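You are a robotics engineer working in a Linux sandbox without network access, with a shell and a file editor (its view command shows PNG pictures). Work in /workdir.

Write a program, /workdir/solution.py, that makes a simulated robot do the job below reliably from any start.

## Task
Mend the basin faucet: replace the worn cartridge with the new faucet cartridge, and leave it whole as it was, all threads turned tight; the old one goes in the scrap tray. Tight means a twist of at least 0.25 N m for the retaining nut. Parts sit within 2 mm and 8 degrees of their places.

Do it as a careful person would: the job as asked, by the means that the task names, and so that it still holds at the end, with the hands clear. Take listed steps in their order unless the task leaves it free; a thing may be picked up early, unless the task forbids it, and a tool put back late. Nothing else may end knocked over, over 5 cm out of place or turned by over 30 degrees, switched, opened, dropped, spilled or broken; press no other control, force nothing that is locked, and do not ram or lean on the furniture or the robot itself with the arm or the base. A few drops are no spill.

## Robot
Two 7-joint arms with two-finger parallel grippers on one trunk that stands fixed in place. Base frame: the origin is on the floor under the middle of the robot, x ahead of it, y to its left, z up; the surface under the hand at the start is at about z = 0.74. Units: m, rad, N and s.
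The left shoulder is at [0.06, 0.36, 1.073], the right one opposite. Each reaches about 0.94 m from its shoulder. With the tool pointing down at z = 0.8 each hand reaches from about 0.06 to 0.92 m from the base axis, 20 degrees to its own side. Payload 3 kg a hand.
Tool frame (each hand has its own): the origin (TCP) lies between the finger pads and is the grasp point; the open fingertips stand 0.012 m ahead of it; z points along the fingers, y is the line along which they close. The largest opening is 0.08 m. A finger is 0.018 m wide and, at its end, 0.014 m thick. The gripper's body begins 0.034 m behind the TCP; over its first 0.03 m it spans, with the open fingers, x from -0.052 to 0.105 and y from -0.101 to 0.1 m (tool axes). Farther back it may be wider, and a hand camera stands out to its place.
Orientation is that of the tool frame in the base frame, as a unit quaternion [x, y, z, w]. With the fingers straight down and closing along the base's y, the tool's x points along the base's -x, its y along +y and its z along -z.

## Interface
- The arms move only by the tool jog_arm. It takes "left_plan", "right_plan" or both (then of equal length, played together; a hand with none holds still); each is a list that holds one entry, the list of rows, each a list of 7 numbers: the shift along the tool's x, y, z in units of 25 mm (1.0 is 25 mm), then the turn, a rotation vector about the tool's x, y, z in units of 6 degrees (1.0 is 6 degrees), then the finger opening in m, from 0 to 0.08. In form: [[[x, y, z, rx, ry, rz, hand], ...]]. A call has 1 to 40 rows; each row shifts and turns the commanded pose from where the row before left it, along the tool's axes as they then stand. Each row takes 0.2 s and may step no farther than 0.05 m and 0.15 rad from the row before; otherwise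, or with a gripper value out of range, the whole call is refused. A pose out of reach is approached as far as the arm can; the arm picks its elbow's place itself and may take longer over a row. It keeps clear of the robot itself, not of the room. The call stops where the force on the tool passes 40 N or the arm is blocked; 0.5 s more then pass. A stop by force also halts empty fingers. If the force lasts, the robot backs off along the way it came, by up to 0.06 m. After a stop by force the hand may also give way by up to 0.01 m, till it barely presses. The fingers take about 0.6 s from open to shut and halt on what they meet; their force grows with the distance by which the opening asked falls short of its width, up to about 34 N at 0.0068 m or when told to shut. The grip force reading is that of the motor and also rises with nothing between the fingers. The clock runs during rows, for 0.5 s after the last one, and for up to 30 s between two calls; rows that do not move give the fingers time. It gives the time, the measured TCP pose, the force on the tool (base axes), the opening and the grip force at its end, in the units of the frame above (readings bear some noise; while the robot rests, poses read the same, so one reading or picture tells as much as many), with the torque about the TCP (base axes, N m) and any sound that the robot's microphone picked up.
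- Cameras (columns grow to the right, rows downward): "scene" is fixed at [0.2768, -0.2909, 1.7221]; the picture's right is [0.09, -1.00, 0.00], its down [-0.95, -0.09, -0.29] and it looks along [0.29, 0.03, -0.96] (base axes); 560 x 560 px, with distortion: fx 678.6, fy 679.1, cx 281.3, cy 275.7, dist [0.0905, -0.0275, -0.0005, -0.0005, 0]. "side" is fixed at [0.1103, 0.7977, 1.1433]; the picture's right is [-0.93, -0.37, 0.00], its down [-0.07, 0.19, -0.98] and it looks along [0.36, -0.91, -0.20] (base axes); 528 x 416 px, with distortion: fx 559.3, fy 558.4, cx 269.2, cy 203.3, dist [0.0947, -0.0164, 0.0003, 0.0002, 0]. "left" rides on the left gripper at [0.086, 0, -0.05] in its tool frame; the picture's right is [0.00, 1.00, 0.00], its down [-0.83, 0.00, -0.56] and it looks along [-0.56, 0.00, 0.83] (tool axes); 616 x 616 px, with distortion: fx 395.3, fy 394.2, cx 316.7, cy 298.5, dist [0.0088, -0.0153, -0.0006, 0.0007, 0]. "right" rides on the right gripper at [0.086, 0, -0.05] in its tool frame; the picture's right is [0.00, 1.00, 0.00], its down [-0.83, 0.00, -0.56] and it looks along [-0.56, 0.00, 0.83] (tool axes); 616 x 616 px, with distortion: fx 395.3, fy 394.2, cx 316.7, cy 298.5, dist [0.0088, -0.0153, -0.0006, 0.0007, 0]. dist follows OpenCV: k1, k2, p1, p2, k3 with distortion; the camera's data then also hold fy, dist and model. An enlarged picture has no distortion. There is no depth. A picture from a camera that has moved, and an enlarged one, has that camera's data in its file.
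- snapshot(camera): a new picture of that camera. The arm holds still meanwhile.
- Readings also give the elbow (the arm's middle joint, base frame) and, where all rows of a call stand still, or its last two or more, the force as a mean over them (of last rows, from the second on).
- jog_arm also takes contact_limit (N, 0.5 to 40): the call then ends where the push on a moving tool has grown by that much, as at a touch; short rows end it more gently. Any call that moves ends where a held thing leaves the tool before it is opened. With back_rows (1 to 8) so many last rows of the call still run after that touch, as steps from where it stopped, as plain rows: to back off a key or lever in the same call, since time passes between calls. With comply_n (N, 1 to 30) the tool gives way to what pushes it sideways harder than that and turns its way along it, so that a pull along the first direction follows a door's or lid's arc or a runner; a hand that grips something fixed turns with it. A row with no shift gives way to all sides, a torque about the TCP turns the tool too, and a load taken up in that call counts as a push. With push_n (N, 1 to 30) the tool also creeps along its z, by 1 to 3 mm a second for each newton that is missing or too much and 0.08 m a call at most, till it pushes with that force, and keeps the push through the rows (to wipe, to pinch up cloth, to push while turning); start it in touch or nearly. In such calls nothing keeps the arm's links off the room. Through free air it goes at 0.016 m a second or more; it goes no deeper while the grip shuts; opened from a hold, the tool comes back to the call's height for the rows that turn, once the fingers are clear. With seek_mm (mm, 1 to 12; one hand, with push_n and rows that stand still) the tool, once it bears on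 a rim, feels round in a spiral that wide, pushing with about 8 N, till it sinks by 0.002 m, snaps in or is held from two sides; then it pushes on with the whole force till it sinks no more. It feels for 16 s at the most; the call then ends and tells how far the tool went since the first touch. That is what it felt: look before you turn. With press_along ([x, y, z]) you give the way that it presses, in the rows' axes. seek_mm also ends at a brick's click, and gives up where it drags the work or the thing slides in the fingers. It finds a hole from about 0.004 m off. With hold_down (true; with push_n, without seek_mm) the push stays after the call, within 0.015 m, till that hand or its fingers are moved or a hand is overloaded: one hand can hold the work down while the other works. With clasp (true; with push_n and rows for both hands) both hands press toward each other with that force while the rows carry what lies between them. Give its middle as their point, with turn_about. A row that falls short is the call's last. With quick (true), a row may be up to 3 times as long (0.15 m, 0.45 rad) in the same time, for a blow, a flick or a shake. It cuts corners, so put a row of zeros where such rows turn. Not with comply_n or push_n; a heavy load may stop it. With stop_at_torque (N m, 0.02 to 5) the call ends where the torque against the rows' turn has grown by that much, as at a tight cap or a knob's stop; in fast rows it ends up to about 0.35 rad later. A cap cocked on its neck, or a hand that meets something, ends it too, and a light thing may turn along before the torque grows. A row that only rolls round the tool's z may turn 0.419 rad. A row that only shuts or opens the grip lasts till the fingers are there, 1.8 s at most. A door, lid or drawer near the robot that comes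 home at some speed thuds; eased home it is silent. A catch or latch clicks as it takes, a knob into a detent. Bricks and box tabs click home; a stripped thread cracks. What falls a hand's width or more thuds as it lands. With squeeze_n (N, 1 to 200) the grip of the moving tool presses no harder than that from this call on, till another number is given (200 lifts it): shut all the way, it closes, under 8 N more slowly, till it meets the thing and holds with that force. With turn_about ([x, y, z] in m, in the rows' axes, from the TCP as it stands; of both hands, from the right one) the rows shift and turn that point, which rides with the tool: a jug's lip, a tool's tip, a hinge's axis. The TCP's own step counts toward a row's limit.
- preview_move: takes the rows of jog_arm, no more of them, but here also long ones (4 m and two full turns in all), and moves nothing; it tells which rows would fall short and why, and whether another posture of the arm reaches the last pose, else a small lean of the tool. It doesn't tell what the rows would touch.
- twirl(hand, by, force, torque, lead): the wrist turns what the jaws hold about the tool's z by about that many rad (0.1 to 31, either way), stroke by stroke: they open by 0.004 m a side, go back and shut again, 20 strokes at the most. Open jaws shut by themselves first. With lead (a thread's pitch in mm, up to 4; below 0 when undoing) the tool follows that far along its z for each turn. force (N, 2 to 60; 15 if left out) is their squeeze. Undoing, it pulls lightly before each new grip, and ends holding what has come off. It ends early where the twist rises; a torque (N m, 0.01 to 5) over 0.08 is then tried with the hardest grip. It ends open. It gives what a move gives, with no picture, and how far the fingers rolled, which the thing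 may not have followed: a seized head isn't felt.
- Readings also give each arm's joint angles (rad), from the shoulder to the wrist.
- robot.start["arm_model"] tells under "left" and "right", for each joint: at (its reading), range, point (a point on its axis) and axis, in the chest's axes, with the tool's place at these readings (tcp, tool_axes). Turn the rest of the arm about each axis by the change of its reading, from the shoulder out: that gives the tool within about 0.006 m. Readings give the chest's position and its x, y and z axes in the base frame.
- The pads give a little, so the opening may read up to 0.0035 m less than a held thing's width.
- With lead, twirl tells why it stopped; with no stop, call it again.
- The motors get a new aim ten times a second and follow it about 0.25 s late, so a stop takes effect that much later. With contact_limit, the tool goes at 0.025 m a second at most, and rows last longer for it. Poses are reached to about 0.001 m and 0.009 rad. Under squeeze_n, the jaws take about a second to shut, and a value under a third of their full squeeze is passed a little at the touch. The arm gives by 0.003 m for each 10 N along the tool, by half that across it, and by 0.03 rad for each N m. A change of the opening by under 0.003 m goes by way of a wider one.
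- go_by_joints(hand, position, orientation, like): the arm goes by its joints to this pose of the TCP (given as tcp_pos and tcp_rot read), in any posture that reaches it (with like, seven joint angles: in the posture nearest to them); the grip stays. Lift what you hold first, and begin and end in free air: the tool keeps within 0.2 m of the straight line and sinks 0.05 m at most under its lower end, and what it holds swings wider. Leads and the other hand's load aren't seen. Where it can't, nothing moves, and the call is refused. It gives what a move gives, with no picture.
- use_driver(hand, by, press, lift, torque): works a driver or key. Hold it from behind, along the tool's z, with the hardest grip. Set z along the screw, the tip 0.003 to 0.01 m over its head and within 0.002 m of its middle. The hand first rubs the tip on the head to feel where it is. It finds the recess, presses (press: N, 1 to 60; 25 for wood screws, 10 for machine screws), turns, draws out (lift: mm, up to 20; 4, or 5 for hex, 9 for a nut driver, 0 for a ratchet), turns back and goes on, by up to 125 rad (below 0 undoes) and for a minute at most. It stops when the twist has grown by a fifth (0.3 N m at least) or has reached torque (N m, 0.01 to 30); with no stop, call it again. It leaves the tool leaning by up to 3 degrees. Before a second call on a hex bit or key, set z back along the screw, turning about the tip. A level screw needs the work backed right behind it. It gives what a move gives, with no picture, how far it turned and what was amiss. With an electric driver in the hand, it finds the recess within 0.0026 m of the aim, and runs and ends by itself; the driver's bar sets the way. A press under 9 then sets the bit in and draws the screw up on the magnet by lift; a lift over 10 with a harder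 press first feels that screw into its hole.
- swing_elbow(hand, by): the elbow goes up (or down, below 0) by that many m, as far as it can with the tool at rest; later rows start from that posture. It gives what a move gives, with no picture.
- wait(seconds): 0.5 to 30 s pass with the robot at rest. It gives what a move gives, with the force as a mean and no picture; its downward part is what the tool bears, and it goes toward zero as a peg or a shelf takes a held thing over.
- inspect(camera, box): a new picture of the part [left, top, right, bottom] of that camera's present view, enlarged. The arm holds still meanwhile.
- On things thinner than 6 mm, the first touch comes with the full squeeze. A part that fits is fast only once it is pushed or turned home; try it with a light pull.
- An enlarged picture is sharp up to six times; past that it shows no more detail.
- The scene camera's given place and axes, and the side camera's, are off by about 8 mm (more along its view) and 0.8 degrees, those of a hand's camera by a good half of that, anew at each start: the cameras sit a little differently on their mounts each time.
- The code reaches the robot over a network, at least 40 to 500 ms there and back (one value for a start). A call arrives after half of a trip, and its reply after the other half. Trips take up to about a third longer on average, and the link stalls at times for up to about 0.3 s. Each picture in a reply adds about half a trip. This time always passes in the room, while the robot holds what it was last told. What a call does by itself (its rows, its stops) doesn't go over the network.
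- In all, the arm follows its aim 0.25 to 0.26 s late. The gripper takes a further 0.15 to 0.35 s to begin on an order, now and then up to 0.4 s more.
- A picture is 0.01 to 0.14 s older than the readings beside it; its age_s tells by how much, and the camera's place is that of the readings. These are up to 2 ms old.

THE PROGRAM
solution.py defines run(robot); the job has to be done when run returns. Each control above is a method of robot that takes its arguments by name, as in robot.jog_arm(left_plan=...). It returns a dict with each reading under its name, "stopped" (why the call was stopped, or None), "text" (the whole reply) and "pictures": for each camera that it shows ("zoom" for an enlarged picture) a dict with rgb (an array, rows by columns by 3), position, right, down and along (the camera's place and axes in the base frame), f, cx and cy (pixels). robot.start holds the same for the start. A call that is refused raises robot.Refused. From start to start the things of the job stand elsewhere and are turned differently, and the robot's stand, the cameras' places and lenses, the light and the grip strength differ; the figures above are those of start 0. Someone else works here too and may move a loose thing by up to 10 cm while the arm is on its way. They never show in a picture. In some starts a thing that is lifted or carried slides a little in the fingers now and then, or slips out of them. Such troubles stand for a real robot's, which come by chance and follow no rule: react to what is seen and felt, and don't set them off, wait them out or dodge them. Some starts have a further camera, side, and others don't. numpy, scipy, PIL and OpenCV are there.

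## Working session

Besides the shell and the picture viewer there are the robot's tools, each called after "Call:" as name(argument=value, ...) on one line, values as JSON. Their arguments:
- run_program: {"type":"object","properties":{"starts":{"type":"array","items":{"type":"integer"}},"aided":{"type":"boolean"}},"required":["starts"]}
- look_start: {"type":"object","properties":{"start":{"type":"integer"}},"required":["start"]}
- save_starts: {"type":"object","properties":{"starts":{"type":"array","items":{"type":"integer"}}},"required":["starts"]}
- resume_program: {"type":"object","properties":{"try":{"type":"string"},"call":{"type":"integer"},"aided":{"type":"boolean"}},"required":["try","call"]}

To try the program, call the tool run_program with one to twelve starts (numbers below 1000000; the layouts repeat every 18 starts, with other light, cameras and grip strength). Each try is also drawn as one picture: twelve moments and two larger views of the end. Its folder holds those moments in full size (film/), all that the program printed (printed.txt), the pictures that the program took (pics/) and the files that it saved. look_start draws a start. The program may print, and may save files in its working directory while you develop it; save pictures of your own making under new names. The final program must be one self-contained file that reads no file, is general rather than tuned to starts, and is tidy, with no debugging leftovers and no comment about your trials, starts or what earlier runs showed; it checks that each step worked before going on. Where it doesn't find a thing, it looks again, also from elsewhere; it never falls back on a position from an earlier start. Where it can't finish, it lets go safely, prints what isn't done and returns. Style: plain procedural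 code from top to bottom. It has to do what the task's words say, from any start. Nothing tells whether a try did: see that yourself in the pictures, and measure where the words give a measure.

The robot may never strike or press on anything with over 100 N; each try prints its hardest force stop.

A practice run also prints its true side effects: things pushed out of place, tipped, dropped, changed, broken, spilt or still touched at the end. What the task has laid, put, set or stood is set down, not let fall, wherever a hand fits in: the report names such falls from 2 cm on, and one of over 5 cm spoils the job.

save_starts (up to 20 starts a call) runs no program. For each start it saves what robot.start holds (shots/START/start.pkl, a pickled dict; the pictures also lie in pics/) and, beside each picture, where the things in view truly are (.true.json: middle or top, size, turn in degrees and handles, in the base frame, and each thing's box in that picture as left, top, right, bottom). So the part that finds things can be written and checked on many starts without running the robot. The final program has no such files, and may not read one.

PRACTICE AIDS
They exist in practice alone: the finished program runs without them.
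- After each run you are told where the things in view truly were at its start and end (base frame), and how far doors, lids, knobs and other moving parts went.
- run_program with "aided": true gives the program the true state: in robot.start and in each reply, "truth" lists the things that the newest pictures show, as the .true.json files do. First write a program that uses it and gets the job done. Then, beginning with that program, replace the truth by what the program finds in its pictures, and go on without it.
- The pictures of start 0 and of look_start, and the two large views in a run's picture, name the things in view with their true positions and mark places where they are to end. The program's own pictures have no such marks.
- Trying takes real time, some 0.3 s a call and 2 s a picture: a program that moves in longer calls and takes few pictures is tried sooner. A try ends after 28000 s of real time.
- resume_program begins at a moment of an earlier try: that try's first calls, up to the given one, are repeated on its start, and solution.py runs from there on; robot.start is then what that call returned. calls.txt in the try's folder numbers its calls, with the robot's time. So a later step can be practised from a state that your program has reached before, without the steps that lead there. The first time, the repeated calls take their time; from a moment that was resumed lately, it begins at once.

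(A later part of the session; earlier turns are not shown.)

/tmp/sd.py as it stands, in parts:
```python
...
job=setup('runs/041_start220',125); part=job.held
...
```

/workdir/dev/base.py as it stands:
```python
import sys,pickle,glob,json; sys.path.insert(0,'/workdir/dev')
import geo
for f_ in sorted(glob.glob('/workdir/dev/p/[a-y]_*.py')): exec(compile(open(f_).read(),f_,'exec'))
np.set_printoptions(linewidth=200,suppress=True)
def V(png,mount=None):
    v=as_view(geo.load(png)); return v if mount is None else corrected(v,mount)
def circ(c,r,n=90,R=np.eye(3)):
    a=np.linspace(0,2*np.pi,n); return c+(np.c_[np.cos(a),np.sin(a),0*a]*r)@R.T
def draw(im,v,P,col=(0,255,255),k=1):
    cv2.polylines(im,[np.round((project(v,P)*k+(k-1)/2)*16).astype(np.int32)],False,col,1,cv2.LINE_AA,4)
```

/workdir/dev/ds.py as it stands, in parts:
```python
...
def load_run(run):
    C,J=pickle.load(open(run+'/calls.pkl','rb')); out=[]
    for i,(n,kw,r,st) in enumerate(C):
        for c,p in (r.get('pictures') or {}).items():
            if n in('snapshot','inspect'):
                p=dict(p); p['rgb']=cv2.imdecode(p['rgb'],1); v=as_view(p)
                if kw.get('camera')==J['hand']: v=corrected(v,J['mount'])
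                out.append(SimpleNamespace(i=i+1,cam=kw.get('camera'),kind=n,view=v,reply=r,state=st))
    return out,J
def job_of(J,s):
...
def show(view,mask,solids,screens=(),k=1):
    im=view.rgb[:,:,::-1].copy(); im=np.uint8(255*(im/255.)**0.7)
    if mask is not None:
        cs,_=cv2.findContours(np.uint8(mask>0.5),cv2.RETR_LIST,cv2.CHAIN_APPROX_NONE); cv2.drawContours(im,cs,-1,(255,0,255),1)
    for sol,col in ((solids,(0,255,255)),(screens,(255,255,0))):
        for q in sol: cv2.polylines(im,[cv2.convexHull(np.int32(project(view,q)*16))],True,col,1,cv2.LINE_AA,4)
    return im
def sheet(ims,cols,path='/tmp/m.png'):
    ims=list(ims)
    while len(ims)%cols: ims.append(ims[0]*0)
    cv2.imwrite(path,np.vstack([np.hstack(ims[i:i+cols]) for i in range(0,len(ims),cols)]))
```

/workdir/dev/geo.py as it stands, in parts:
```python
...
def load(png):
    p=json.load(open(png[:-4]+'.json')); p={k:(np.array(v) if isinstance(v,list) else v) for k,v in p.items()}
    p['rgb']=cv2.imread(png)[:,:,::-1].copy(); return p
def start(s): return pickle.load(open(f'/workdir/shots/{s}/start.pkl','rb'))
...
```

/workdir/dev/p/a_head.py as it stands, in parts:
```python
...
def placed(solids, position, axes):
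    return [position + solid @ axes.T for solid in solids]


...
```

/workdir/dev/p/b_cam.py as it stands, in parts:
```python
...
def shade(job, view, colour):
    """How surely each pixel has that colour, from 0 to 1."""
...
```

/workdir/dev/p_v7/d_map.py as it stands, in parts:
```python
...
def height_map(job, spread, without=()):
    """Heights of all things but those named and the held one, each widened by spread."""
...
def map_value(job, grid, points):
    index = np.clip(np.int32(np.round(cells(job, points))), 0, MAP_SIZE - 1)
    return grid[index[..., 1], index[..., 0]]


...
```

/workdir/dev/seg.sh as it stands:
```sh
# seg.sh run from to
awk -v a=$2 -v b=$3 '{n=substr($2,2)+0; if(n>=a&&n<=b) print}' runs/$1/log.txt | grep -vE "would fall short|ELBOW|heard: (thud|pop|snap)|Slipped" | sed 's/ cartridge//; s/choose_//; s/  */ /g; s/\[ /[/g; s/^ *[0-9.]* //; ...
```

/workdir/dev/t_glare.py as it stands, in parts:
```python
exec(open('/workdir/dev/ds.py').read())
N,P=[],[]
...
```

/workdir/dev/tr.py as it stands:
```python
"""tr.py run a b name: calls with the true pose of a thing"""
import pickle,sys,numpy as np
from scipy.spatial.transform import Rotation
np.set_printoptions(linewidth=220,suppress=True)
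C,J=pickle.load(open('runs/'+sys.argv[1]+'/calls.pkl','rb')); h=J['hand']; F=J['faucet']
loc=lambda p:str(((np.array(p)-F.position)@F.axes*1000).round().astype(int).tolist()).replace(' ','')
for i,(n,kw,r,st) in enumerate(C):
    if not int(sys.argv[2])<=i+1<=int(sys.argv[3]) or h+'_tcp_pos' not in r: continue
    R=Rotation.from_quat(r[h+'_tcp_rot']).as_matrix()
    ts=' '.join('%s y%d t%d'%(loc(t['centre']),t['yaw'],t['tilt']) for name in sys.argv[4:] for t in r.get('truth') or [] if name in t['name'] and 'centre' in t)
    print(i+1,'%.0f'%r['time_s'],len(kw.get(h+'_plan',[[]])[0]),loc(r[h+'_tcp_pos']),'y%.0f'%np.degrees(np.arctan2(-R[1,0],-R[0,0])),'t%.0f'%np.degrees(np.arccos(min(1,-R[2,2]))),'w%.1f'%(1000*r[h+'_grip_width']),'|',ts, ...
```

Call:
run_program(starts=[260,262,263,264,265,266,267,271], aided=true)

```text
start 260: the program ran to its end; ended at 546 s after 219 calls; force stops 0; side effects: none; picture: runs/051_start260/film.png
truly, at the start (base frame, m): faucet cartridge middle [0.426, -0.355, 0.773], turned 138.0 degrees; retaining nut middle [0.59, -0.32, 0.839], turned -90.0 degrees; faucet lever middle [0.559, -0.32, 0.88], turned -90.0 degrees; worn cartridge middle [0.588, -0.32, 0.843], turned -90.0 degrees; scrap tray top [0.625, -0.13, 0.744], turned -87.0 degrees; number zero tile middle [0.475, 0.017, 0.789], turned -90.0 degrees; number three tile middle [0.475, 0.058, 0.789], turned -90.0 degrees; number nine tile middle [0.475, 0.099, 0.789], turned -90.0 degrees; number one tile middle [0.475, 0.14, 0.789], turned -90.0 degrees; number six tile middle [0.475, 0.181, 0.789], turned -90.0 degrees; tile holder middle [0.475, 0.14, 0.754], turned -90.0 degrees; scrap tray middle [0.625, -0.13, 0.757], turned -87.0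 degrees; measuring jug middle [0.17, -0.773, 1.02], turned 180.0 degrees; oak number board middle [0.6, 0.14, 0.757], turned -90.0 degrees; number zero tile middle [0.475, 0.222, 0.789], turned -90.0 degrees; number eight tile middle [0.475, 0.263, 0.789], turned -90.0 degrees
truly, at the end (base frame, m): faucet cartridge middle [0.43, -0.372, 0.773], turned 131.0 degrees; retaining nut middle [0.448, -0.457, 0.752], turned 16.0 degrees; faucet lever middle [0.484, -0.197, 0.756], turned -145.0 degrees; worn cartridge middle [0.421, -0.264, 0.757], turned -85.0 degrees; scrap tray top [0.625, -0.13, 0.744], turned -87.0 degrees; scrap tray middle [0.625, -0.13, 0.757], turned -87.0 degrees; number zero tile middle [0.475, 0.017, 0.789], turned -90.0 degrees; number three tile middle [0.475, 0.058, 0.789], turned -90.0 degrees; number one tile middle [0.475, 0.14, 0.789], turned -90.0 degrees; number nine tile middle [0.475, 0.099, 0.789], turned -90.0 degrees; number six tile middle [0.475, 0.181, 0.789], turned -90.0 degrees; number zero tile middle [0.475, 0.222, 0.789], turned -90.0 degrees; number eight tile middle [0.475, 0.263, 0.789], turned -90.0 degrees; tile holder middle [0.475, 0.14, 0.754], turned -90.0 degrees; leaflet middle [0.818, -0.351, 0.873], turned -94.0 degrees
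Stopped: GiveUp('no way was found to set the worn cartridge down')
Not done: put the worn cartridge in the scrap tray; put the new cartridge in; screw the nut tight; press the lever on

start 262: the program ran to its end; ended at 938 s after 450 calls; force stops 0; side effects: none; picture: runs/051_start262/film.png
truly, at the start (base frame, m): faucet cartridge middle [0.383, -0.191, 0.773], turned 162.0 degrees; retaining nut middle [0.54, -0.32, 0.839], turned -90.0 degrees; faucet lever middle [0.509, -0.32, 0.88], turned -90.0 degrees; worn cartridge middle [0.538, -0.32, 0.843], turned -90.0 degrees; scrap tray top [0.534, -0.123, 0.744], turned 48.0 degrees; number zero tile middle [0.425, 0.017, 0.789], turned -90.0 degrees; number three tile middle [0.425, 0.058, 0.789], turned -90.0 degrees; number nine tile middle [0.425, 0.099, 0.789], turned -90.0 degrees; number one tile middle [0.425, 0.14, 0.789], turned -90.0 degrees; oak number board middle [0.55, 0.14, 0.757], turned -90.0 degrees; scrap tray middle [0.534, -0.123, 0.757], turned 48.0 degrees; number six tile middle [0.425, 0.181, 0.789], turned -90.0 degrees; tile holder middle [0.425, 0.14, 0.754], turned -90.0 degrees; number zero tile middle [0.425, 0.222, 0.789], turned -90.0 degrees
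truly, at the end (base frame, m): faucet cartridge middle [0.539, -0.32, 0.843], turned -91.0 degrees; retaining nut middle [0.54, -0.32, 0.839], turned 84.0 degrees; faucet lever middle [0.509, -0.32, 0.88], turned -90.0 degrees; worn cartridge middle [0.547, -0.121, 0.76], turned 85.0 degrees; scrap tray top [0.536, -0.122, 0.744], turned 47.0 degrees; leaflet middle [0.777, -0.431, 0.873], turned -91.0 degrees; scrap tray middle [0.536, -0.122, 0.757], turned 47.0 degrees; number six tile middle [0.425, 0.181, 0.789], turned -90.0 degrees; number one tile middle [0.425, 0.14, 0.789], turned -90.0 degrees; number zero tile middle [0.425, 0.222, 0.789], turned -90.0 degrees; number nine tile middle [0.425, 0.099, 0.789], turned -90.0 degrees; number three tile middle [0.425, 0.058, 0.789], turned -90.0 degrees; number zero tile middle [0.425, 0.017, 0.789], turned -90.0 degrees; tile holder middle [0.425, 0.14, 0.754], turned -90.0 degrees

start 263: the program ran to its end; ended at 523 s after 200 calls; force stops 0; side effects: tap worn was dropped, not set down; picture: runs/051_start263/film.png
truly, at the start (base frame, m): faucet cartridge middle [0.496, -0.187, 0.773], turned -179.0 degrees; retaining nut middle [0.64, -0.32, 0.839], turned -90.0 degrees; faucet lever middle [0.609, -0.32, 0.88], turned -90.0 degrees; worn cartridge middle [0.638, -0.32, 0.843], turned -90.0 degrees; scrap tray top [0.675, -0.13, 0.744], turned -87.0 degrees; number zero tile middle [0.525, 0.017, 0.789], turned -90.0 degrees; number three tile middle [0.525, 0.058, 0.789], turned -90.0 degrees; number nine tile middle [0.525, 0.099, 0.789], turned -90.0 degrees; number one tile middle [0.525, 0.14, 0.789], turned -90.0 degrees; number six tile middle [0.525, 0.181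, 0.789], turned -90.0 degrees; tile holder middle [0.525, 0.14, 0.754], turned -90.0 degrees; number zero tile middle [0.525, 0.222, 0.789], turned -90.0 degrees; oak number board middle [0.65, 0.14, 0.757], turned -90.0 degrees; number eight tile middle [0.525, 0.263, 0.789], turned -90.0 degrees; scrap tray middle [0.675, -0.13, 0.757], turned -87.0 degrees; measuring jug middle [0.22, -0.773, 1.02], turned 180.0 degrees
truly, at the end (base frame, m): faucet cartridge middle [0.496, -0.187, 0.773], turned -179.0 degrees; retaining nut middle [0.551, -0.222, 0.752], turned -119.0 degrees; faucet lever middle [0.548, -0.437, 0.756], turned -22.0 degrees; worn cartridge middle [0.58, -0.344, 0.758], turned -161.0 degrees; scrap tray top [0.675, -0.13, 0.744], turned -87.0 degrees; leaflet middle [0.88, -0.367, 0.873], turned -94.0 degrees; scrap tray middle [0.675, -0.13, 0.757], turned -87.0 degrees; number one tile middle [0.525, 0.14, 0.789], turned -90.0 degrees; number six tile middle [0.525, 0.181, 0.789], turned -90.0 degrees; number nine tile middle [0.525, 0.099, 0.789], turned -90.0 degrees; number zero tile middle [0.525, 0.222, 0.789], turned -90.0 degrees; number zero tile middle [0.525, 0.017, 0.789], turned -90.0 degrees; number three tile middle [0.525, 0.058, 0.789], turned -90.0 degrees; number eight tile middle [0.525, 0.263, 0.789], turned -90.0 degrees; tile holder middle [0.525, 0.14, 0.754], turned -90.0 degrees
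Stopped: GiveUp("the fingers can't get at the worn cartridge")
Not done: put the worn cartridge in the scrap tray; put the new cartridge in; screw the nut tight; press the lever on

start 264: the program ran to its end; ended at 1243 s after 554 calls; force stops 0; side effects: none; picture: runs/051_start264/film.png
truly, at the start (base frame, m): faucet cartridge middle [0.424, -0.241, 0.773], turned -109.0 degrees; retaining nut middle [0.54, -0.32, 0.839], turned -90.0 degrees; faucet lever middle [0.509, -0.32, 0.88], turned -90.0 degrees; worn cartridge middle [0.538, -0.32, 0.843], turned -90.0 degrees; scrap tray top [0.477, -0.097, 0.744], turned 10.0 degrees; number zero tile middle [0.425, 0.017, 0.789], turned -90.0 degrees; oak number board middle [0.55, 0.14, 0.757], turned -90.0 degrees; number three tile middle [0.425, 0.058, 0.789], turned -90.0 degrees; number nine tile middle [0.425, 0.099, 0.789], turned -90.0 degrees; scrap tray middle [0.477, -0.097, 0.757], turned 10.0 degrees; number one tile middle [0.425, 0.14, 0.789], turned -90.0 degrees; number six tile middle [0.425, 0.181, 0.789], turned -90.0 degrees; tile holder middle [0.425, 0.14, 0.754], turned -90.0 degrees; number zero tile middle [0.425, 0.222, 0.789], turned -90.0 degrees; number eight tile middle [0.425, 0.263, 0.789], turned -90.0 degrees
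truly, at the end (base frame, m): faucet cartridge middle [0.538, -0.32, 0.843], turned -90.0 degrees; retaining nut middle [0.54, -0.32, 0.839], turned -157.0 degrees; faucet lever middle [0.509, -0.32, 0.88], turned -90.0 degrees; worn cartridge middle [0.476, -0.105, 0.763], turned 167.0 degrees; scrap tray top [0.477, -0.097, 0.744], turned 10.0 degrees; leaflet middle [0.773, -0.367, 0.873], turned -86.0 degrees; scrap tray middle [0.477, -0.097, 0.757], turned 10.0 degrees; number six tile middle [0.425, 0.181, 0.789], turned -90.0 degrees; number zero tile middle [0.425, 0.222, 0.789], turned -90.0 degrees; number one tile middle [0.425, 0.14, 0.789], turned -90.0 degrees; number eight tile middle [0.425, 0.263, 0.789], turned -90.0 degrees; number nine tile middle [0.425, 0.099, 0.789], turned -90.0 degrees; number three tile middle [0.425, 0.058, 0.789], turned -90.0 degrees; number zero tile middle [0.425, 0.017, 0.789], turned -90.0 degrees; tile holder middle [0.425, 0.14, 0.754], turned -90.0 degrees

start 265: the program ran to its end; ended at 1126 s after 541 calls; force stops 0; side effects: none; picture: runs/051_start265/film.png
truly, at the start (base frame, m): faucet cartridge middle [0.402, -0.034, 0.773], turned -76.0 degrees; retaining nut middle [0.59, -0.32, 0.839], turned -90.0 degrees; faucet lever middle [0.559, -0.32, 0.88], turned -90.0 degrees; worn cartridge middle [0.588, -0.32, 0.843], turned -90.0 degrees; scrap tray top [0.553, -0.141, 0.744], turned -97.0 degrees; number zero tile middle [0.475, 0.017, 0.789], turned -90.0 degrees; number three tile middle [0.475, 0.058, 0.789], turned -90.0 degrees; number nine tile middle [0.475, 0.099, 0.789], turned -90.0 degrees; number one tile middle [0.475, 0.14, 0.789], turned -90.0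 degrees; number six tile middle [0.475, 0.181, 0.789], turned -90.0 degrees; scrap tray middle [0.553, -0.141, 0.757], turned -97.0 degrees; tile holder middle [0.475, 0.14, 0.754], turned -90.0 degrees; number zero tile middle [0.475, 0.222, 0.789], turned -90.0 degrees; oak number board middle [0.6, 0.14, 0.757], turned -90.0 degrees; number eight tile middle [0.475, 0.263, 0.789], turned -90.0 degrees
truly, at the end (base frame, m): faucet cartridge middle [0.588, -0.32, 0.843], turned -88.0 degrees; retaining nut middle [0.59, -0.32, 0.839], turned -87.0 degrees; faucet lever middle [0.559, -0.32, 0.88], turned -89.0 degrees; worn cartridge middle [0.546, -0.14, 0.761], turned -3.0 degrees; scrap tray top [0.556, -0.129, 0.744], turned -94.0 degrees; leaflet middle [0.783, -0.243, 0.873], turned -102.0 degrees; scrap tray middle [0.556, -0.129, 0.757], turned -94.0 degrees; number one tile middle [0.475, 0.14, 0.789], turned -90.0 degrees; number six tile middle [0.475, 0.181, 0.789], turned -90.0 degrees; number nine tile middle [0.475, 0.099, 0.789], turned -90.0 degrees; number zero tile middle [0.475, 0.222, 0.789], turned -90.0 degrees; number three tile middle [0.475, 0.058, 0.789], turned -90.0 degrees; number eight tile middle [0.475, 0.263, 0.789], turned -90.0 degrees; number zero tile middle [0.475, 0.017, 0.789], turned -90.0 degrees; tile holder middle [0.475, 0.14, 0.754], turned -90.0 degrees

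start 266: the program ran to its end; ended at 1314 s after 538 calls; force stops 0; side effects: none; picture: runs/051_start266/film.png
truly, at the start (base frame, m): faucet cartridge middle [0.434, -0.18, 0.773], turned -111.0 degrees; retaining nut middle [0.54, -0.32, 0.839], turned -90.0 degrees; faucet lever middle [0.509, -0.32, 0.88], turned -90.0 degrees; worn cartridge middle [0.538, -0.32, 0.843], turned -90.0 degrees; scrap tray top [0.575, -0.13, 0.744], turned -87.0 degrees; number zero tile middle [0.425, 0.017, 0.789], turned -90.0 degrees; number three tile middle [0.425, 0.058, 0.789], turned -90.0 degrees; number nine tile middle [0.425, 0.099, 0.789], turned -90.0 degrees; number one tile middle [0.425, 0.14, 0.789], turned -90.0 degrees; number six tile middle [0.425, 0.181, 0.789], turned -90.0 degrees; tile holder middle [0.425, 0.14, 0.754], turned -90.0 degrees; scrap tray middle [0.575, -0.13, 0.757], turned -87.0 degrees; number zero tile middle [0.425, 0.222, 0.789], turned -90.0 degrees; measuring jug middle [0.12, -0.773, 1.02], turned 180.0 degrees; oak number board middle [0.55, 0.14, 0.757], turned -90.0 degrees
truly, at the end (base frame, m): faucet cartridge middle [0.539, -0.32, 0.843], turned -87.0 degrees; retaining nut middle [0.54, -0.32, 0.839], turned -88.0 degrees; faucet lever middle [0.509, -0.32, 0.88], turned -91.0 degrees; worn cartridge middle [0.583, -0.132, 0.76], turned -93.0 degrees; scrap tray top [0.575, -0.13, 0.744], turned -87.0 degrees; leaflet middle [0.769, -0.346, 0.873], turned -88.0 degrees; scrap tray middle [0.575, -0.13, 0.757], turned -87.0 degrees; number nine tile middle [0.425, 0.101, 0.789], turned -90.0 degrees; number one tile middle [0.425, 0.141, 0.789], turned -90.0 degrees; number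 three tile middle [0.425, 0.06, 0.789], turned -90.0 degrees; number six tile middle [0.425, 0.182, 0.789], turned -90.0 degrees; number zero tile middle [0.424, 0.019, 0.789], turned -90.0 degrees; number zero tile middle [0.425, 0.224, 0.789], turned -90.0 degrees; tile holder middle [0.425, 0.142, 0.754], turned -90.0 degrees

start 267: the program ran to its end; ended at 1390 s after 551 calls; force stops 0; side effects: none; picture: runs/051_start267/film.png
truly, at the start (base frame, m): faucet cartridge middle [0.542, -0.157, 0.773], turned -107.0 degrees; retaining nut middle [0.64, -0.32, 0.839], turned -90.0 degrees; faucet lever middle [0.609, -0.32, 0.88], turned -90.0 degrees; worn cartridge middle [0.638, -0.32, 0.843], turned -90.0 degrees; scrap tray top [0.675, -0.13, 0.744], turned -87.0 degrees; number zero tile middle [0.525, 0.017, 0.789], turned -90.0 degrees; number three tile middle [0.525, 0.058, 0.789], turned -90.0 degrees; number nine tile middle [0.525, 0.099, 0.789], turned -90.0 degrees; measuring jug middle [0.22, -0.773, 1.02], turned 180.0 degrees; number one tile middle [0.525, 0.14, 0.789], turned -90.0 degrees; number six tile middle [0.525, 0.181, 0.789], turned -90.0 degrees; tile holder middle [0.525, 0.14, 0.754], turned -90.0 degrees; number zero tile middle [0.525, 0.222, 0.789], turned -90.0 degrees; number eight tile middle [0.525, 0.263, 0.789], turned -90.0 degrees
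truly, at the end (base frame, m): faucet cartridge middle [0.638, -0.32, 0.843], turned -85.0 degrees; retaining nut middle [0.64, -0.32, 0.839], turned 22.0 degrees; faucet lever middle [0.609, -0.32, 0.88], turned -90.0 degrees; worn cartridge middle [0.67, -0.128, 0.762], turned 94.0 degrees; scrap tray top [0.675, -0.13, 0.744], turned -87.0 degrees; leaflet middle [0.858, -0.193, 0.873], turned -90.0 degrees; scrap tray middle [0.675, -0.13, 0.757], turned -87.0 degrees; number zero tile middle [0.525, 0.017, 0.789], turned -90.0 degrees; number nine tile middle [0.525, 0.099, 0.789], turned -90.0 degrees; number one tile middle [0.525, 0.14, 0.789], turned -90.0 degrees; number three tile middle [0.525, 0.058, 0.789], turned -90.0 degrees; number six tile middle [0.525, 0.181, 0.789], turned -90.0 degrees

start 271: the program ran to its end; ended at 1450 s after 597 calls; force stops 0; side effects: none; picture: runs/051_start271/film.png
truly, at the start (base frame, m): faucet cartridge middle [0.685, 0.191, 0.773], turned 175.0 degrees; retaining nut middle [0.75, 0.297, 0.839], turned -45.0 degrees; faucet lever middle [0.728, 0.275, 0.88], turned -45.0 degrees; worn cartridge middle [0.748, 0.296, 0.843], turned -45.0 degrees; scrap tray top [0.64, 0.456, 0.744], turned -42.0 degrees; number zero tile middle [0.43, 0.454, 0.789], turned -45.0 degrees; number three tile middle [0.401, 0.483, 0.789], turned -45.0 degrees; number nine tile middle [0.372, 0.512, 0.789], turned -45.0 degrees; number one tile middle [0.343, 0.541, 0.789], turned -45.0 degrees; measuring jug middle [0.773, -0.32, 1.02], turned -135.0 degrees; scrap tray middle [0.64, 0.456, 0.757], turned -42.0 degrees; tile holder middle [0.343, 0.541, 0.754], turned -45.0 degrees; oak number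 board middle [0.431, 0.629, 0.757], turned -45.0 degrees
truly, at the end (base frame, m): faucet cartridge middle [0.749, 0.296, 0.843], turned -46.0 degrees; retaining nut middle [0.75, 0.297, 0.839], turned -22.0 degrees; faucet lever middle [0.728, 0.275, 0.88], turned -45.0 degrees; worn cartridge middle [0.63, 0.457, 0.761], turned -96.0 degrees; scrap tray top [0.638, 0.459, 0.744], turned -43.0 degrees; leaflet middle [0.931, 0.456, 0.873], turned -44.0 degrees; scrap tray middle [0.638, 0.459, 0.757], turned -43.0 degrees; number zero tile middle [0.43, 0.454, 0.789], turned -45.0 degrees; spares tub lid middle [0.582, -0.511, 1.054], turned -135.0 degrees; spares tub middle [0.582, -0.511, 0.998], turned -135.0 degrees
```

```bash
cd /workdir; cat > dev/per.sh <<'EOF'
for d in "$@"; do echo == $d; grep -E "DROP|LANDED|fit_freely|!! (find|park|put|take|choose)|FAILED|BUMP|FORCE|lower_into_place False|drag" $d/log.txt | sed 's/ cartridge//; s/choose_//; s/  */ /g; s/\[ /[/g; s/^ *[0-9.]* //; s/ truetilt / T/; s/\. / /g; s/\.\]/]/; s/fit_freely/F/; s/ from//; s/LANDED/->/; s/take_loose/take/' | cut -c1-70 | sed -E 's/^#[0-9]+ (->|F )/\1/' | tr '\n' ' ' | sed -E 's/(#[0-9]+ DROP)/\n\1/g'; echo; done
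EOF
sh dev/per.sh runs/051_*; sh dev/seg.sh 051_start260 165 220 110
```

```text
== runs/051_start260

#96 DROP nut [20 -4 152] -> [191 -6 0] tilt 180 F 0.30 #131 set_down FAILED #156 set_down FAILED 
#179 DROP worn [16 7 110] -> [92 127 -16] tilt 90 F 0.04 #208 !! set_down GiveUp('no way was found to set the worn down') 
== runs/051_start262

#97 DROP nut [4 -6 152] -> [1 3 96] tilt 15 F 0.96 #113 take FAILED F 0.96 
#153 DROP worn [-3 -22 109] -> [16 -65 3] tilt 90 F 0.84 #200 take FAILED #268 glide BUMP : the arm was blocked (forearm on something outside);  
#281 DROP nut [16 4 153] -> [20 5 111] tilt 59 F 0.93 #302 lower_into_place False #344 lower_into_place False 
== runs/051_start263

#96 DROP nut [8 1 152] -> [3 -0 97] tilt 16 F 0.93 
#140 DROP worn [7 20 109] -> [62 52 -17] tilt 90 F 0.59 #161 drag at [0.071 0.058 0.043] yaw -104 pitch -20 way [0.021 -0.021  #165 take FAILED #172 drag at [0.07 0.033 0.041] yaw 85 pitch 29 way [0.083 0.034 0 ] #178 take FAILED #187 drag at [0.086 0.037 0.041] yaw 68 pitch 29 way [0.083 -0.035 0 ] #192 take FAILED #198 !! drag GiveUp("the fingers can't get at the worn") #198 !! take GiveUp("the fingers can't get at the worn") 
== runs/051_start264

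#98 DROP nut [9 4 152] -> [10 2 107] tilt 40 F 0.91 
#142 DROP worn [3 6 108] -> [-16 -8 80] tilt 69 F 0.95 
#192 DROP new [3 -2 110] -> [-14 11 81] tilt 63 F 0.95 
#238 DROP new [-1 -18 108] -> [-0 -18 94] tilt 0 F 0.00 
#333 DROP nut [6 -6 152] -> [0 0 91] tilt 0 F 0.98 
#359 DROP nut [28 14 153] -> [-128 207 14] tilt 90 F 0.32 #383 drag at [-0.128 0.219 0.066] yaw 0 pitch 0 way [0.064 0.064 0 ] #387 take FAILED #394 drag at [-0.103 0.235 0.036] yaw 17 pitch 0 way [-0 0.09 0 ] #398 take FAILED #412 lower_into_place False #434 lower_into_place False 
== runs/051_start265

#96 DROP nut [2 -13 152] -> [1 -10 106] tilt 40 F 0.92 
#140 DROP worn [2 -17 109] -> [3 -17 94] tilt 0 F 0.95 
#164 DROP worn [4 -3 109] -> [-3 17 79] tilt 67 F 0.96 
#214 DROP new [10 -13 107] -> [10 -14 94] tilt 0 F 0.97 
#237 DROP new [11 29 109] -> [13 207 -16] tilt 90 F 0.00 #276 set_down FAILED #294 set_down FAILED #302 set_down FAILED 
#348 DROP nut [4 -4 152] -> [-0 -3 97] tilt 14 F 0.96 #371 lower_into_place False 
#375 DROP nut [7 -31 153] -> [159 -47 0] tilt 180 F 0.00 #406 lower_into_place False #428 lower_into_place False 
== runs/051_start266

#97 DROP nut [1 17 152] -> [2 11 107] tilt 40 F 0.92 #121 glide BUMP : the force on the tool changed by as much as was aske #124 glide BUMP the force on the tool changed by as much as was asked; #130 set_down FAILED 
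#155 DROP worn [17 -12 108] -> [147 -2 -17] tilt 90 F 0.03 #179 glide BUMP : the arm was blocked (forearm on something outside);  #184 take FAILED 
#228 DROP new [23 -3 109] -> [147 -259 -14] tilt 90 F 0.00 #262 take FAILED #264 glide BUMP the arm was blocked (forearm on something outside); th 
#302 DROP new [2 27 110] -> [-62 131 -17] tilt 90 F 0.00 #349 drag at [0.153 -0.016 0.05 ] yaw 1 pitch 0 way [0.012 0.028 0 ] #353 take FAILED #367 take FAILED 
#431 DROP nut [2 6 151] -> [-0 4 96] tilt 18 F 0.94 
== runs/051_start267

#97 DROP nut [15 2 152] -> [10 0 107] tilt 39 F 0.93 
#144 DROP worn [21 3 109] -> [64 40 -16] tilt 112 F 0.69 #165 drag at [0.058 0.061 0.043] yaw -89 pitch -20 way [0.09 -0 0 ] #169 take FAILED #174 drag at [0.059 0.056 0.043] yaw -89 pitch -20 way [0.028 -0.012 0 #178 take FAILED #185 drag at [0.076 0.044 0.043] yaw -89 pitch -20 way [0.083 0.034 0  #189 take FAILED #205 take FAILED #211 drag at [0.107 0.043 0.043] yaw -89 pitch -20 way [0.064 0.064 0  #215 take FAILED #223 drag at [0.113 0.045 0.047] yaw -106 pitch 0 way [0.064 0.064 0 ] #227 take FAILED 
#267 DROP new [3 -8 109] -> [-4 16 81] tilt 54 F 0.98 #304 take FAILED 
#320 DROP new [6 21 109] -> [25 65 3] tilt 90 F 0.94 
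#395 DROP nut [5 8 152] -> [1 10 107] tilt 39 F 0.88 #416 lower_into_place False 
#439 DROP nut [3 -13 153] -> [1 -10 107] tilt 39 F 0.94 
== runs/051_start271

#96 DROP nut [4 1 152] -> [4 1 96] tilt 17 F 0.93 
#141 DROP worn [2 7 108] -> [3 -15 78] tilt 75 F 0.96 #188 lower_into_place False 
#209 DROP new [2 -14 109] -> [2 -14 94] tilt 0 F 0.97 
#232 DROP new [21 -21 109] -> [34 -95 -14] tilt 98 F 0.00 #252 drag at [0.024 -0.095 0.047] yaw -29 pitch 0 way [-0.09 -0.001 0  #256 take FAILED 
#341 DROP nut [16 16 152] -> [161 36 0] tilt 0 F 0.27 
#372 DROP nut [23 1 152] -> [132 200 0] tilt 180 F 0.26 #403 lower_into_place False #426 lower_into_place False #455 lower_into_place False #476 lower_into_place False 
#167 find nut at [141.2 136.5 0. ] y-140 t0 ERR [-0.1 0. -0.1] y113.3 T0
#167 bring DONE nut
#171 find scrap tray at [-35.3 -189.9 0. ] y-87 t0 ERR [-0.2 -0.2 0.4] y-179.9 T0
#177 set_down [-0.035 -0.19 0.069] yaw 5 pitch 0
#179 DROP worn from [16. 7. 110.]
#180 LANDED [92. 127. -16.] tilt 90
#192 fit_freely 0.04
#192 find_perched False worn at [0. 0. 70.] y0 t0 ERR [91.4 127.3 85.9] y76.1 T90
#192 find_on_faucet False worn at [0. 0. 70.] y0 t0 ERR [91.4 127.3 85.9] y76.1 T90
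#200 find worn at [82.4 157.2 17.5] y104 t90 ERR [9.3 -30.1 33.4] y-179.8 T90
#201 grip yaw 14 pitch 0 way 0 cost 0.52
#203 check_place True worn at [82.3 157.5 17.5] y104 t90 ERR [9.4 -30.4 33.4] y-179.8 T90
#207 check_place True worn at [82.2 157.9 17.5] y104 t90 ERR [9.6 -29.8 33.4] y-179.8 T90
#208 !! set_down GiveUp('no way was found to set the worn down')
#208 !! bring GiveUp('no way was found to set the worn down')
#210 set_down [0.169 -0.056 0.018] yaw 95 pitch 0
#213 measure_held True worn at [136.3 -57.5 36.6] y4 t90 ERR [30.9 4. 34.5] y1.3 T90 inhand [1. -32.6 -0.1]
#219 END
```

```bash
cd /workdir && cat dev/fake.py | head -40; python dev/tr.py 051_start260 120 160 nut | cut -c1-130 | awk 'NR%1==0' | grep -E "row|^12[5-9]|^15[2-6]"; sh dev/seg.sh 051_start260 115 160 100 | grep -E "grip|set_down|held"
```

```text
def fake_job(s):
    T=geo.things(s); T.setdefault('scrap tray',dict(centre=[.61,-.23,.757],yaw=-85)); job=SimpleNamespace(table=0.74,held=None); make_things(job)
    A=np.array(T['retaining nut']['centre']); job.yaw=np.radians(T['retaining nut']['yaw']+90)
    job.faucet.position=np.r_[A[:2],0.74]; job.faucet.axes=turned(UP*(job.yaw+np.pi)); job.corner=A[:2]-CELL*MAP_SIZE/2
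    for p in (job.lever,job.nut,job.old): seat(job,p)
    t=T['scrap tray']; job.tray.position=np.r_[t['centre'][:2],.74]; job.tray.axes=turned(UP*np.radians(t['yaw']))
    t=T['faucet cartridge']; job.new.position=np.r_[t['centre'][:2],.74]; job.new.axes=turned(UP*np.radians(t['yaw']-90))
    sol=[]
    for n,h in (('leaflet',.1),('tile holder',.1),('oak number board',.08)):
        if n in T:
            t=T[n]; a,b=np.array(t['size'][:2])/2; sol+=placed([block((-a,a),(-b,b),(0,h))],np.r_[t['centre'][:2],.74],turned(UP*np.radians(t['yaw'])))
    sol+=placed([block((-.065,-.03),(.12,.21),(0,.04))],job.faucet.position,job.faucet.axes)
    job.heights=footprint(job,sol)
    g=job.corner+CELL*np.stack(np.meshgrid(np.arange(MAP_SIZE),np.arange(MAP_SIZE)),-1)
    job.edge_distance=np.maximum((g-A[:2])@heading(job.yaw)[:2]+.222,0)
    job.hand='left' if A[1]>0 else 'right'; sh=np.array([.06,.36*np.sign(A[1]),0]); job.neutral=yaw_of(A-sh)
    job.outward=heading(job.neutral+np.pi/2*np.sign(A[1]))
    job.heights[(job.edge_distance==0)&((g-sh[:2])@job.outward[:2]>0.15)]=0.15
    return job
def map_pic(job,extra=()):
    H=height_map(job,0); im=cv2.applyColorMap(np.clip(H/0.15*255,0,255).astype(np.uint8),cv2.COLORMAP_JET); im[job.edge_distance==0]=0
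    im=cv2.resize(im,None,fx=2,fy=2,interpolation=0)
    for P in extra: cv2.polylines(im,[cv2.convexHull(np.int32(cells(job,P)*2))],True,(255,255,255),1)
    return im[180:460,130:350] if job.hand=='right' else im[160:440,130:350]
126 265 3 [192,-6,33] y-33 t34 w53.5 | [191,-6,26] y123 t180 
128 282 31 [181,-222,73] y54 t57 w53.5 | [184,-218,73] y141 t89 
130 285 26 [181,-223,62] y55 t57 w53.5 | [184,-218,61] y142 t89 row 8: the force on the tool changed
136 317 26 [76,136,28] y-5 t57 w53.5 | [82,136,27] y81 t88 row 26: the force on the tool change
152 359 28 [113,-42,137] y8 t10 w53.5 | [112,-42,136] y45 t48 
153 370 28 [143,-233,94] y25 t52 w53.5 | [142,-232,93] y48 t4 
155 376 39 [143,-233,62] y25 t51 w53.5 | [142,-232,61] y48 t4 row 20: the force on the tool change
156 377 5 [144,-232,81] y25 t52 w53.5 | [143,-232,80] y48 t4 
#118 grip yaw -33 pitch 34 way 0 cost 2.40
#127 set_down [0.181 -0.222 0.024] yaw 55 pitch -57
#129 measure_held True nut at [177.7 -226.9 72.5] y51 t88 ERR [6.7 9.3 11.4] y179.9 T89 inhand [-3.7
#131 set_down FAILED
#132 set_down [0.074 0.137 0.028] yaw -5 pitch -57
#135 measure_held True nut at [68.9 137.6 73.6] y-11 t87 ERR [11.1 -0.9 12.5] y178.3 T88 inhand [-2.
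#143 grip yaw -6 pitch 34 way 0 cost 1.15
#151 set_down [0.144 -0.232 0.015] yaw 25 pitch -52
#154 measure_held False nut at [142. -233.1 82.1] y-155 t4 ERR [0.4 0.7 1. ] y66.9 T4 inhand [-10.1 
#156 set_down FAILED
#157 set_down [0.145 0.136 0.015] yaw -5 pitch -52
#160 measure_held False nut at [144.1 136.1 21.1] y174 t4 ERR [-0.1 0.4 1. ] y66.6 T4 inhand [-10.1 
```

```bash
cd /workdir && cat > dev/mapview.py <<'EOF'
"""mapview.py run...: the height map round the faucet, front down"""
exec(open('/workdir/dev/ds.py').read())
ims=[]
for run in sys.argv[1:]:
    C,J=pickle.load(open('runs/'+run+'/calls.pkl','rb')); job=SimpleNamespace(**J); job.held=None
    g=job.faucet.position+np.stack(np.meshgrid(np.arange(-.25,.25,.00125),np.arange(-.4,.3,.00125),[0],indexing='ij'),-1)[:,:,0]@job.faucet.axes.T
    h=map_value(job,height_map(job,0),g); raw=map_value(job,job.heights,g); e=map_value(job,job.edge_distance,g)
    im=np.uint8(np.dstack([np.clip(h/0.1,0,1)*255*(raw==0)+60*(e>0),np.clip(h/0.1,0,1)*200,np.clip(raw/0.1,0,1)*255]).clip(0,255)); cv2.putText(im,run,(5,20),0,0.6,(255,255,255)); ims.append(im[:,::-1])
sheet(ims,min(len(ims),2))
EOF
python dev/mapview.py 051_start260 051_start265
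```

```text
(no output)
```

View /tmp/m.png

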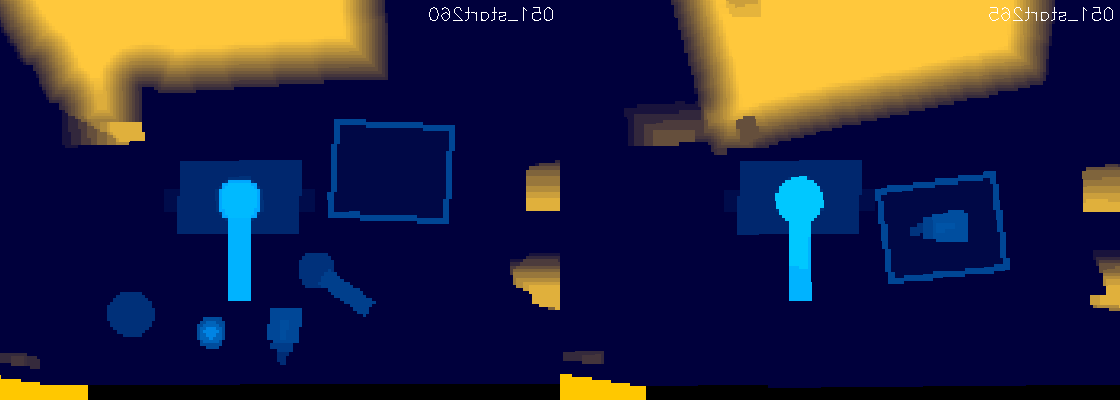

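```bash
cd /workdir && python - <<'EOF'
exec(open('/workdir/dev/ds.py').read())
ims=[]
for run,a,b in (('051_start263',153,198),('051_start267',157,240)):
    S,J=load_run('runs/'+run); S=[s for s in S if s.cam==J['hand']]; n=0
    for k,s in enumerate(S):
        if a<=s.i<=b and s.kind=='inspect' and n<6:
            job=job_of(J,s); pos,ax=S[min(k+1,len(S)-1)].state['things']['worn cartridge']
            im=cv2.resize(show(s.view,shade(job,s.view,'brown'),placed(job.old.solids,pos,ax)),(250,250),interpolation=cv2.INTER_AREA); cv2.putText(im,run[-3:]+' #%d'%s.i,(5,20),0,0.6,(255,255,255),2); ims.append(im); n+=1
    while len(ims)%6: ims.append(ims[0]*0)
sheet(ims,6)
EOF
python dev/tr.py 051_start263 160 198 worn | cut -c1-100 | head -30
```

```text
162 384 28 [71,57,78] y-104 t20 w0.0 | [61,53,16] y33 t90 
163 388 24 [71,59,47] y-104 t20 w0.0 | [61,53,16] y33 t90 row 18: the force on the tool change
164 390 8 [92,37,39] y-104 t20 w0.0 | [61,31,17] y-157 t90 
165 392 8 [92,38,75] y-104 t20 w0.0 | [61,31,17] y-157 t90 
166 397 19 [9,73,183] y-24 t20 w79.4 | [61,31,17] y-157 t90 
168 404 6 [6,56,183] y-24 t20 w79.4 | [61,31,17] y-157 t90 
173 423 0 [6,56,183] y-24 t20 w79.4 | [61,31,17] y-157 t90 
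174 430 27 [70,32,112] y85 t29 w0.0 | [61,31,17] y-157 t90 
175 434 21 [70,31,71] y85 t29 w0.0 | [61,31,17] y-157 t90 
176 438 21 [69,31,49] y85 t29 w0.0 | [61,31,17] y-157 t90 row 14: the force on the tool change
177 443 23 [153,66,21] y85 t29 w0.0 | [74,37,19] y-157 t90 
178 445 8 [153,66,56] y85 t29 w0.0 | [74,37,19] y-157 t90 
179 447 0 [153,66,56] y85 t29 w0.0 | [74,37,19] y-157 t90 
180 452 20 [5,6,183] y16 t20 w79.9 | [74,37,19] y-157 t90 
182 457 6 [18,12,184] y16 t20 w79.9 | [74,37,19] y-157 t90 
188 478 16 [86,37,116] y68 t29 w0.0 | [74,37,19] y-157 t90 
189 483 22 [85,36,74] y68 t29 w0.0 | [74,37,19] y-157 t90 
190 486 22 [85,36,49] y68 t28 w0.0 | [74,37,18] y-157 t90 row 15: the force on the tool change
191 492 23 [169,1,16] y68 t29 w0.0 | [60,24,18] y-161 t90 
192 494 8 [169,2,51] y68 t29 w0.0 | [60,24,18] y-161 t90 
193 498 18 [17,12,184] y16 t20 w79.9 | [60,24,18] y-161 t90 
195 504 6 [2,-1,183] y16 t20 w79.9 | [60,24,18] y-161 t90 
```

View /tmp/m.png

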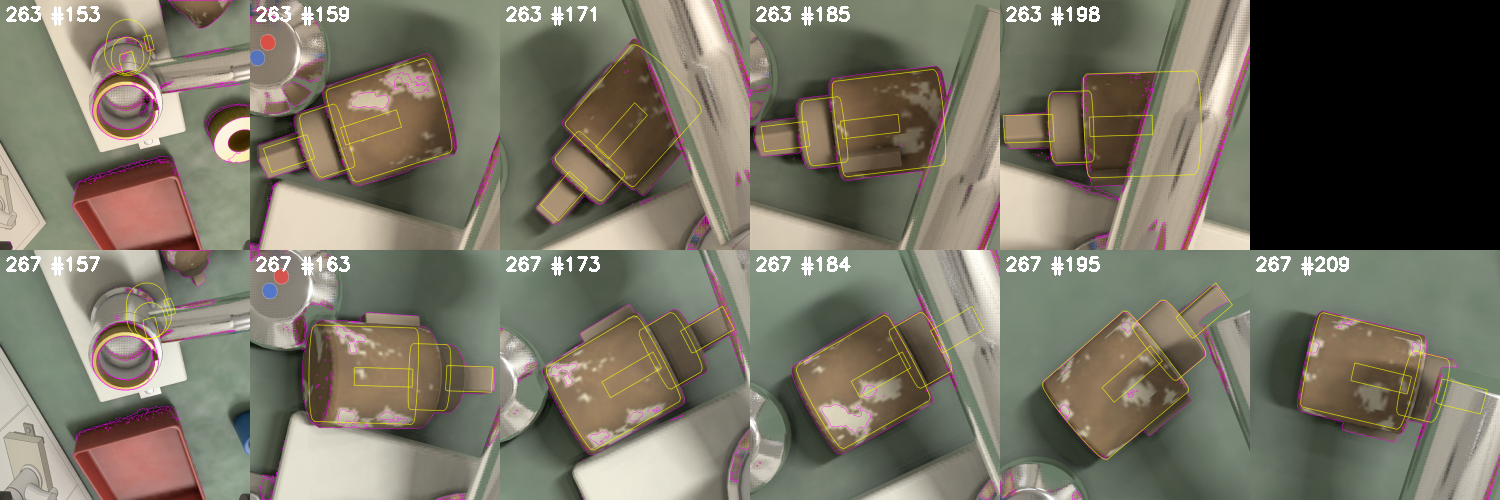

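```bash
cd /workdir && cat > /tmp/j.py <<'EOF'
import pickle,sys,numpy as np,glob
from scipy.spatial.transform import Rotation
np.set_printoptions(linewidth=220,suppress=True,precision=2)
for run in sorted(glob.glob('runs/04[379]_*')+glob.glob('runs/051_*')):
    C,J=pickle.load(open(run+'/calls.pkl','rb')); h=J['hand']; F=J['faucet']
    for i,(n,kw,r,st) in enumerate(C):
        if 'blocked' in (r.get('stopped') or ''):
            R=Rotation.from_quat(r[h+'_tcp_rot']).as_matrix(); yaw=np.arctan2(-R[1,0],-R[0,0])
            print(run[5:],i+1,np.array(r[h+'_tcp_pos']),'y%.0f p%.0f'%(np.degrees(yaw),np.degrees(np.arcsin(R[0,2]*np.cos(yaw)+R[1,2]*np.sin(yaw)))),'elb',np.array(r[h+'_elbow']),'j',np.array(r[h+'_joint angles']),r['stopped'].split('blocked')[1][:24])
print(C[0][2].keys() if 0 else '')
s=pickle.load(open('shots/0/start.pkl','rb')); m=s['arm_model']['right']
for k in ('at','range','point','axis','tcp'): print(k,np.array(m[k]).round(3).tolist())
EOF
python /tmp/j.py
```

```text
047_start231 373 [ 0.46 -0.36  0.79] y-8 p20 elb [ 0.23 -0.42  1.35] j [-0.52  0.33  0.33  2.55 -2.15  0.15  2.06]  (forearm on something o
047_start231 374 [ 0.46 -0.36  0.79] y-8 p20 elb [ 0.22 -0.43  1.35] j [-0.57  0.32  0.37  2.56 -2.11  0.15  2.  ]  (forearm on something o
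047_start231 377 [ 0.46 -0.36  0.79] y-8 p20 elb [ 0.22 -0.43  1.35] j [-0.58  0.32  0.38  2.56 -2.1   0.15  2.  ]  (forearm on something o
047_start231 378 [ 0.46 -0.38  0.81] y-12 p22 elb [ 0.2  -0.43  1.36] j [-0.68  0.26  0.45  2.59 -2.14  0.12  2.06]  (forearm on something o
047_start231 379 [ 0.46 -0.38  0.82] y-12 p22 elb [ 0.2  -0.43  1.36] j [-0.69  0.25  0.46  2.6  -2.12  0.12  2.04]  (forearm on something o
047_start231 382 [ 0.46 -0.36  0.82] y-12 p22 elb [ 0.2  -0.42  1.36] j [-0.68  0.24  0.48  2.61 -2.09  0.14  2.05]  (forearm on something o
047_start234 608 [ 0.51 -0.34  0.92] y16 p-20 elb [ 0.18 -0.43  1.37] j [-1.08  0.29  1.17  2.28 -0.36  1.13  0.06]  (forearm on something o
047_start234 647 [ 0.59 -0.49  0.79] y85 p-51 elb [ 0.25 -0.1   1.11] j [-1.97 -1.35  2.04  2.15  0.53  0.59 -1.61]  (forearm on something o
047_start234 650 [ 0.5  -0.46  0.79] y-1 p-56 elb [ 0.34 -0.19  1.11] j [-2.37 -1.36  1.98  1.68  0.72  1.87 -0.76]  (forearm on something o
047_start234 653 [ 0.5  -0.46  0.78] y-5 p-57 elb [ 0.35 -0.2   1.1 ] j [-2.4  -1.36  2.    1.66  0.74  1.89 -0.71]  (forearm on something o
051_start260 161 [ 0.45 -0.46  0.77] y-5 p-51 elb [ 0.33 -0.2   1.18] j [ 0.74  1.08 -0.97  1.98  0.63  1.55 -0.63]  (forearm on something o
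051_start262 268 [ 0.39 -0.39  0.79] y17 p0 elb [ 0.18 -0.43  1.37] j [-0.87  0.19  0.59  2.87 -0.72  0.15  0.13]  (forearm on something o
051_start266 179 [ 0.38 -0.39  0.92] y77 p28 elb [-0.01 -0.43  1.39] j [ 0.28 -0.46 -0.62  2.94  0.37  0.65 -1.93]  (forearm on something o
051_start266 261 [ 0.39 -0.03  0.76] y21 p34 elb [ 0.35 -0.46  1.19] j [-0.57  1.09  1.12  2.55 -2.37  1.03  1.94] ; the commanded pose is 
051_start266 262 [ 0.38 -0.03  0.78] y22 p34 elb [ 0.34 -0.46  1.2 ] j [-0.58  1.06  1.16  2.57 -2.32  1.02  1.92]  (upper arm on something
051_start266 264 [ 0.38 -0.03  0.86] y22 p34 elb [ 0.3  -0.46  1.27] j [-0.73  0.84  1.41  2.63 -2.06  0.9   1.85]  (forearm on something o
051_start266 265 [ 0.38 -0.03  0.87] y23 p34 elb [ 0.29 -0.46  1.28] j [-0.74  0.83  1.44  2.63 -2.03  0.89  1.84]  (forearm on something o
051_start266 266 [ 0.38 -0.02  0.87] y23 p34 elb [ 0.29 -0.46  1.28] j [-0.75  0.83  1.45  2.63 -2.02  0.89  1.83] ; the commanded pose is 
051_start266 366 [ 0.37 -0.33  0.79] y17 p12 elb [ 0.22 -0.43  1.35] j [-0.84  0.41  1.09  2.94  1.02 -0.4  -1.15]  (forearm on something o

at [-0.283, -0.335, -0.001, 2.443, -0.0, 1.034, -0.283]
range [[-2.862, 2.862], [-1.728, 1.728], [-2.862, 2.862], [0.105, 3.037], [-2.862, 2.862], [-0.576, 3.124], [-3.648, 2.077]]
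point [[0.06, -0.36, 0.0], [0.06, -0.36, 0.0], [-0.04, -0.331, 0.298], [0.035, -0.353, 0.326], [0.392, -0.457, 0.2], [0.392, -0.457, 0.2], [0.477, -0.482, 0.093]]
axis [[0.0, 0.0, 1.0], [0.279, 0.96, 0.0], [-0.316, 0.092, 0.944], [0.28, 0.96, 0.0], [0.825, -0.24, -0.511], [0.28, 0.96, -0.0], [-0.0, 0.0, -1.0]]
tcp [0.477, -0.482, -0.007]
```

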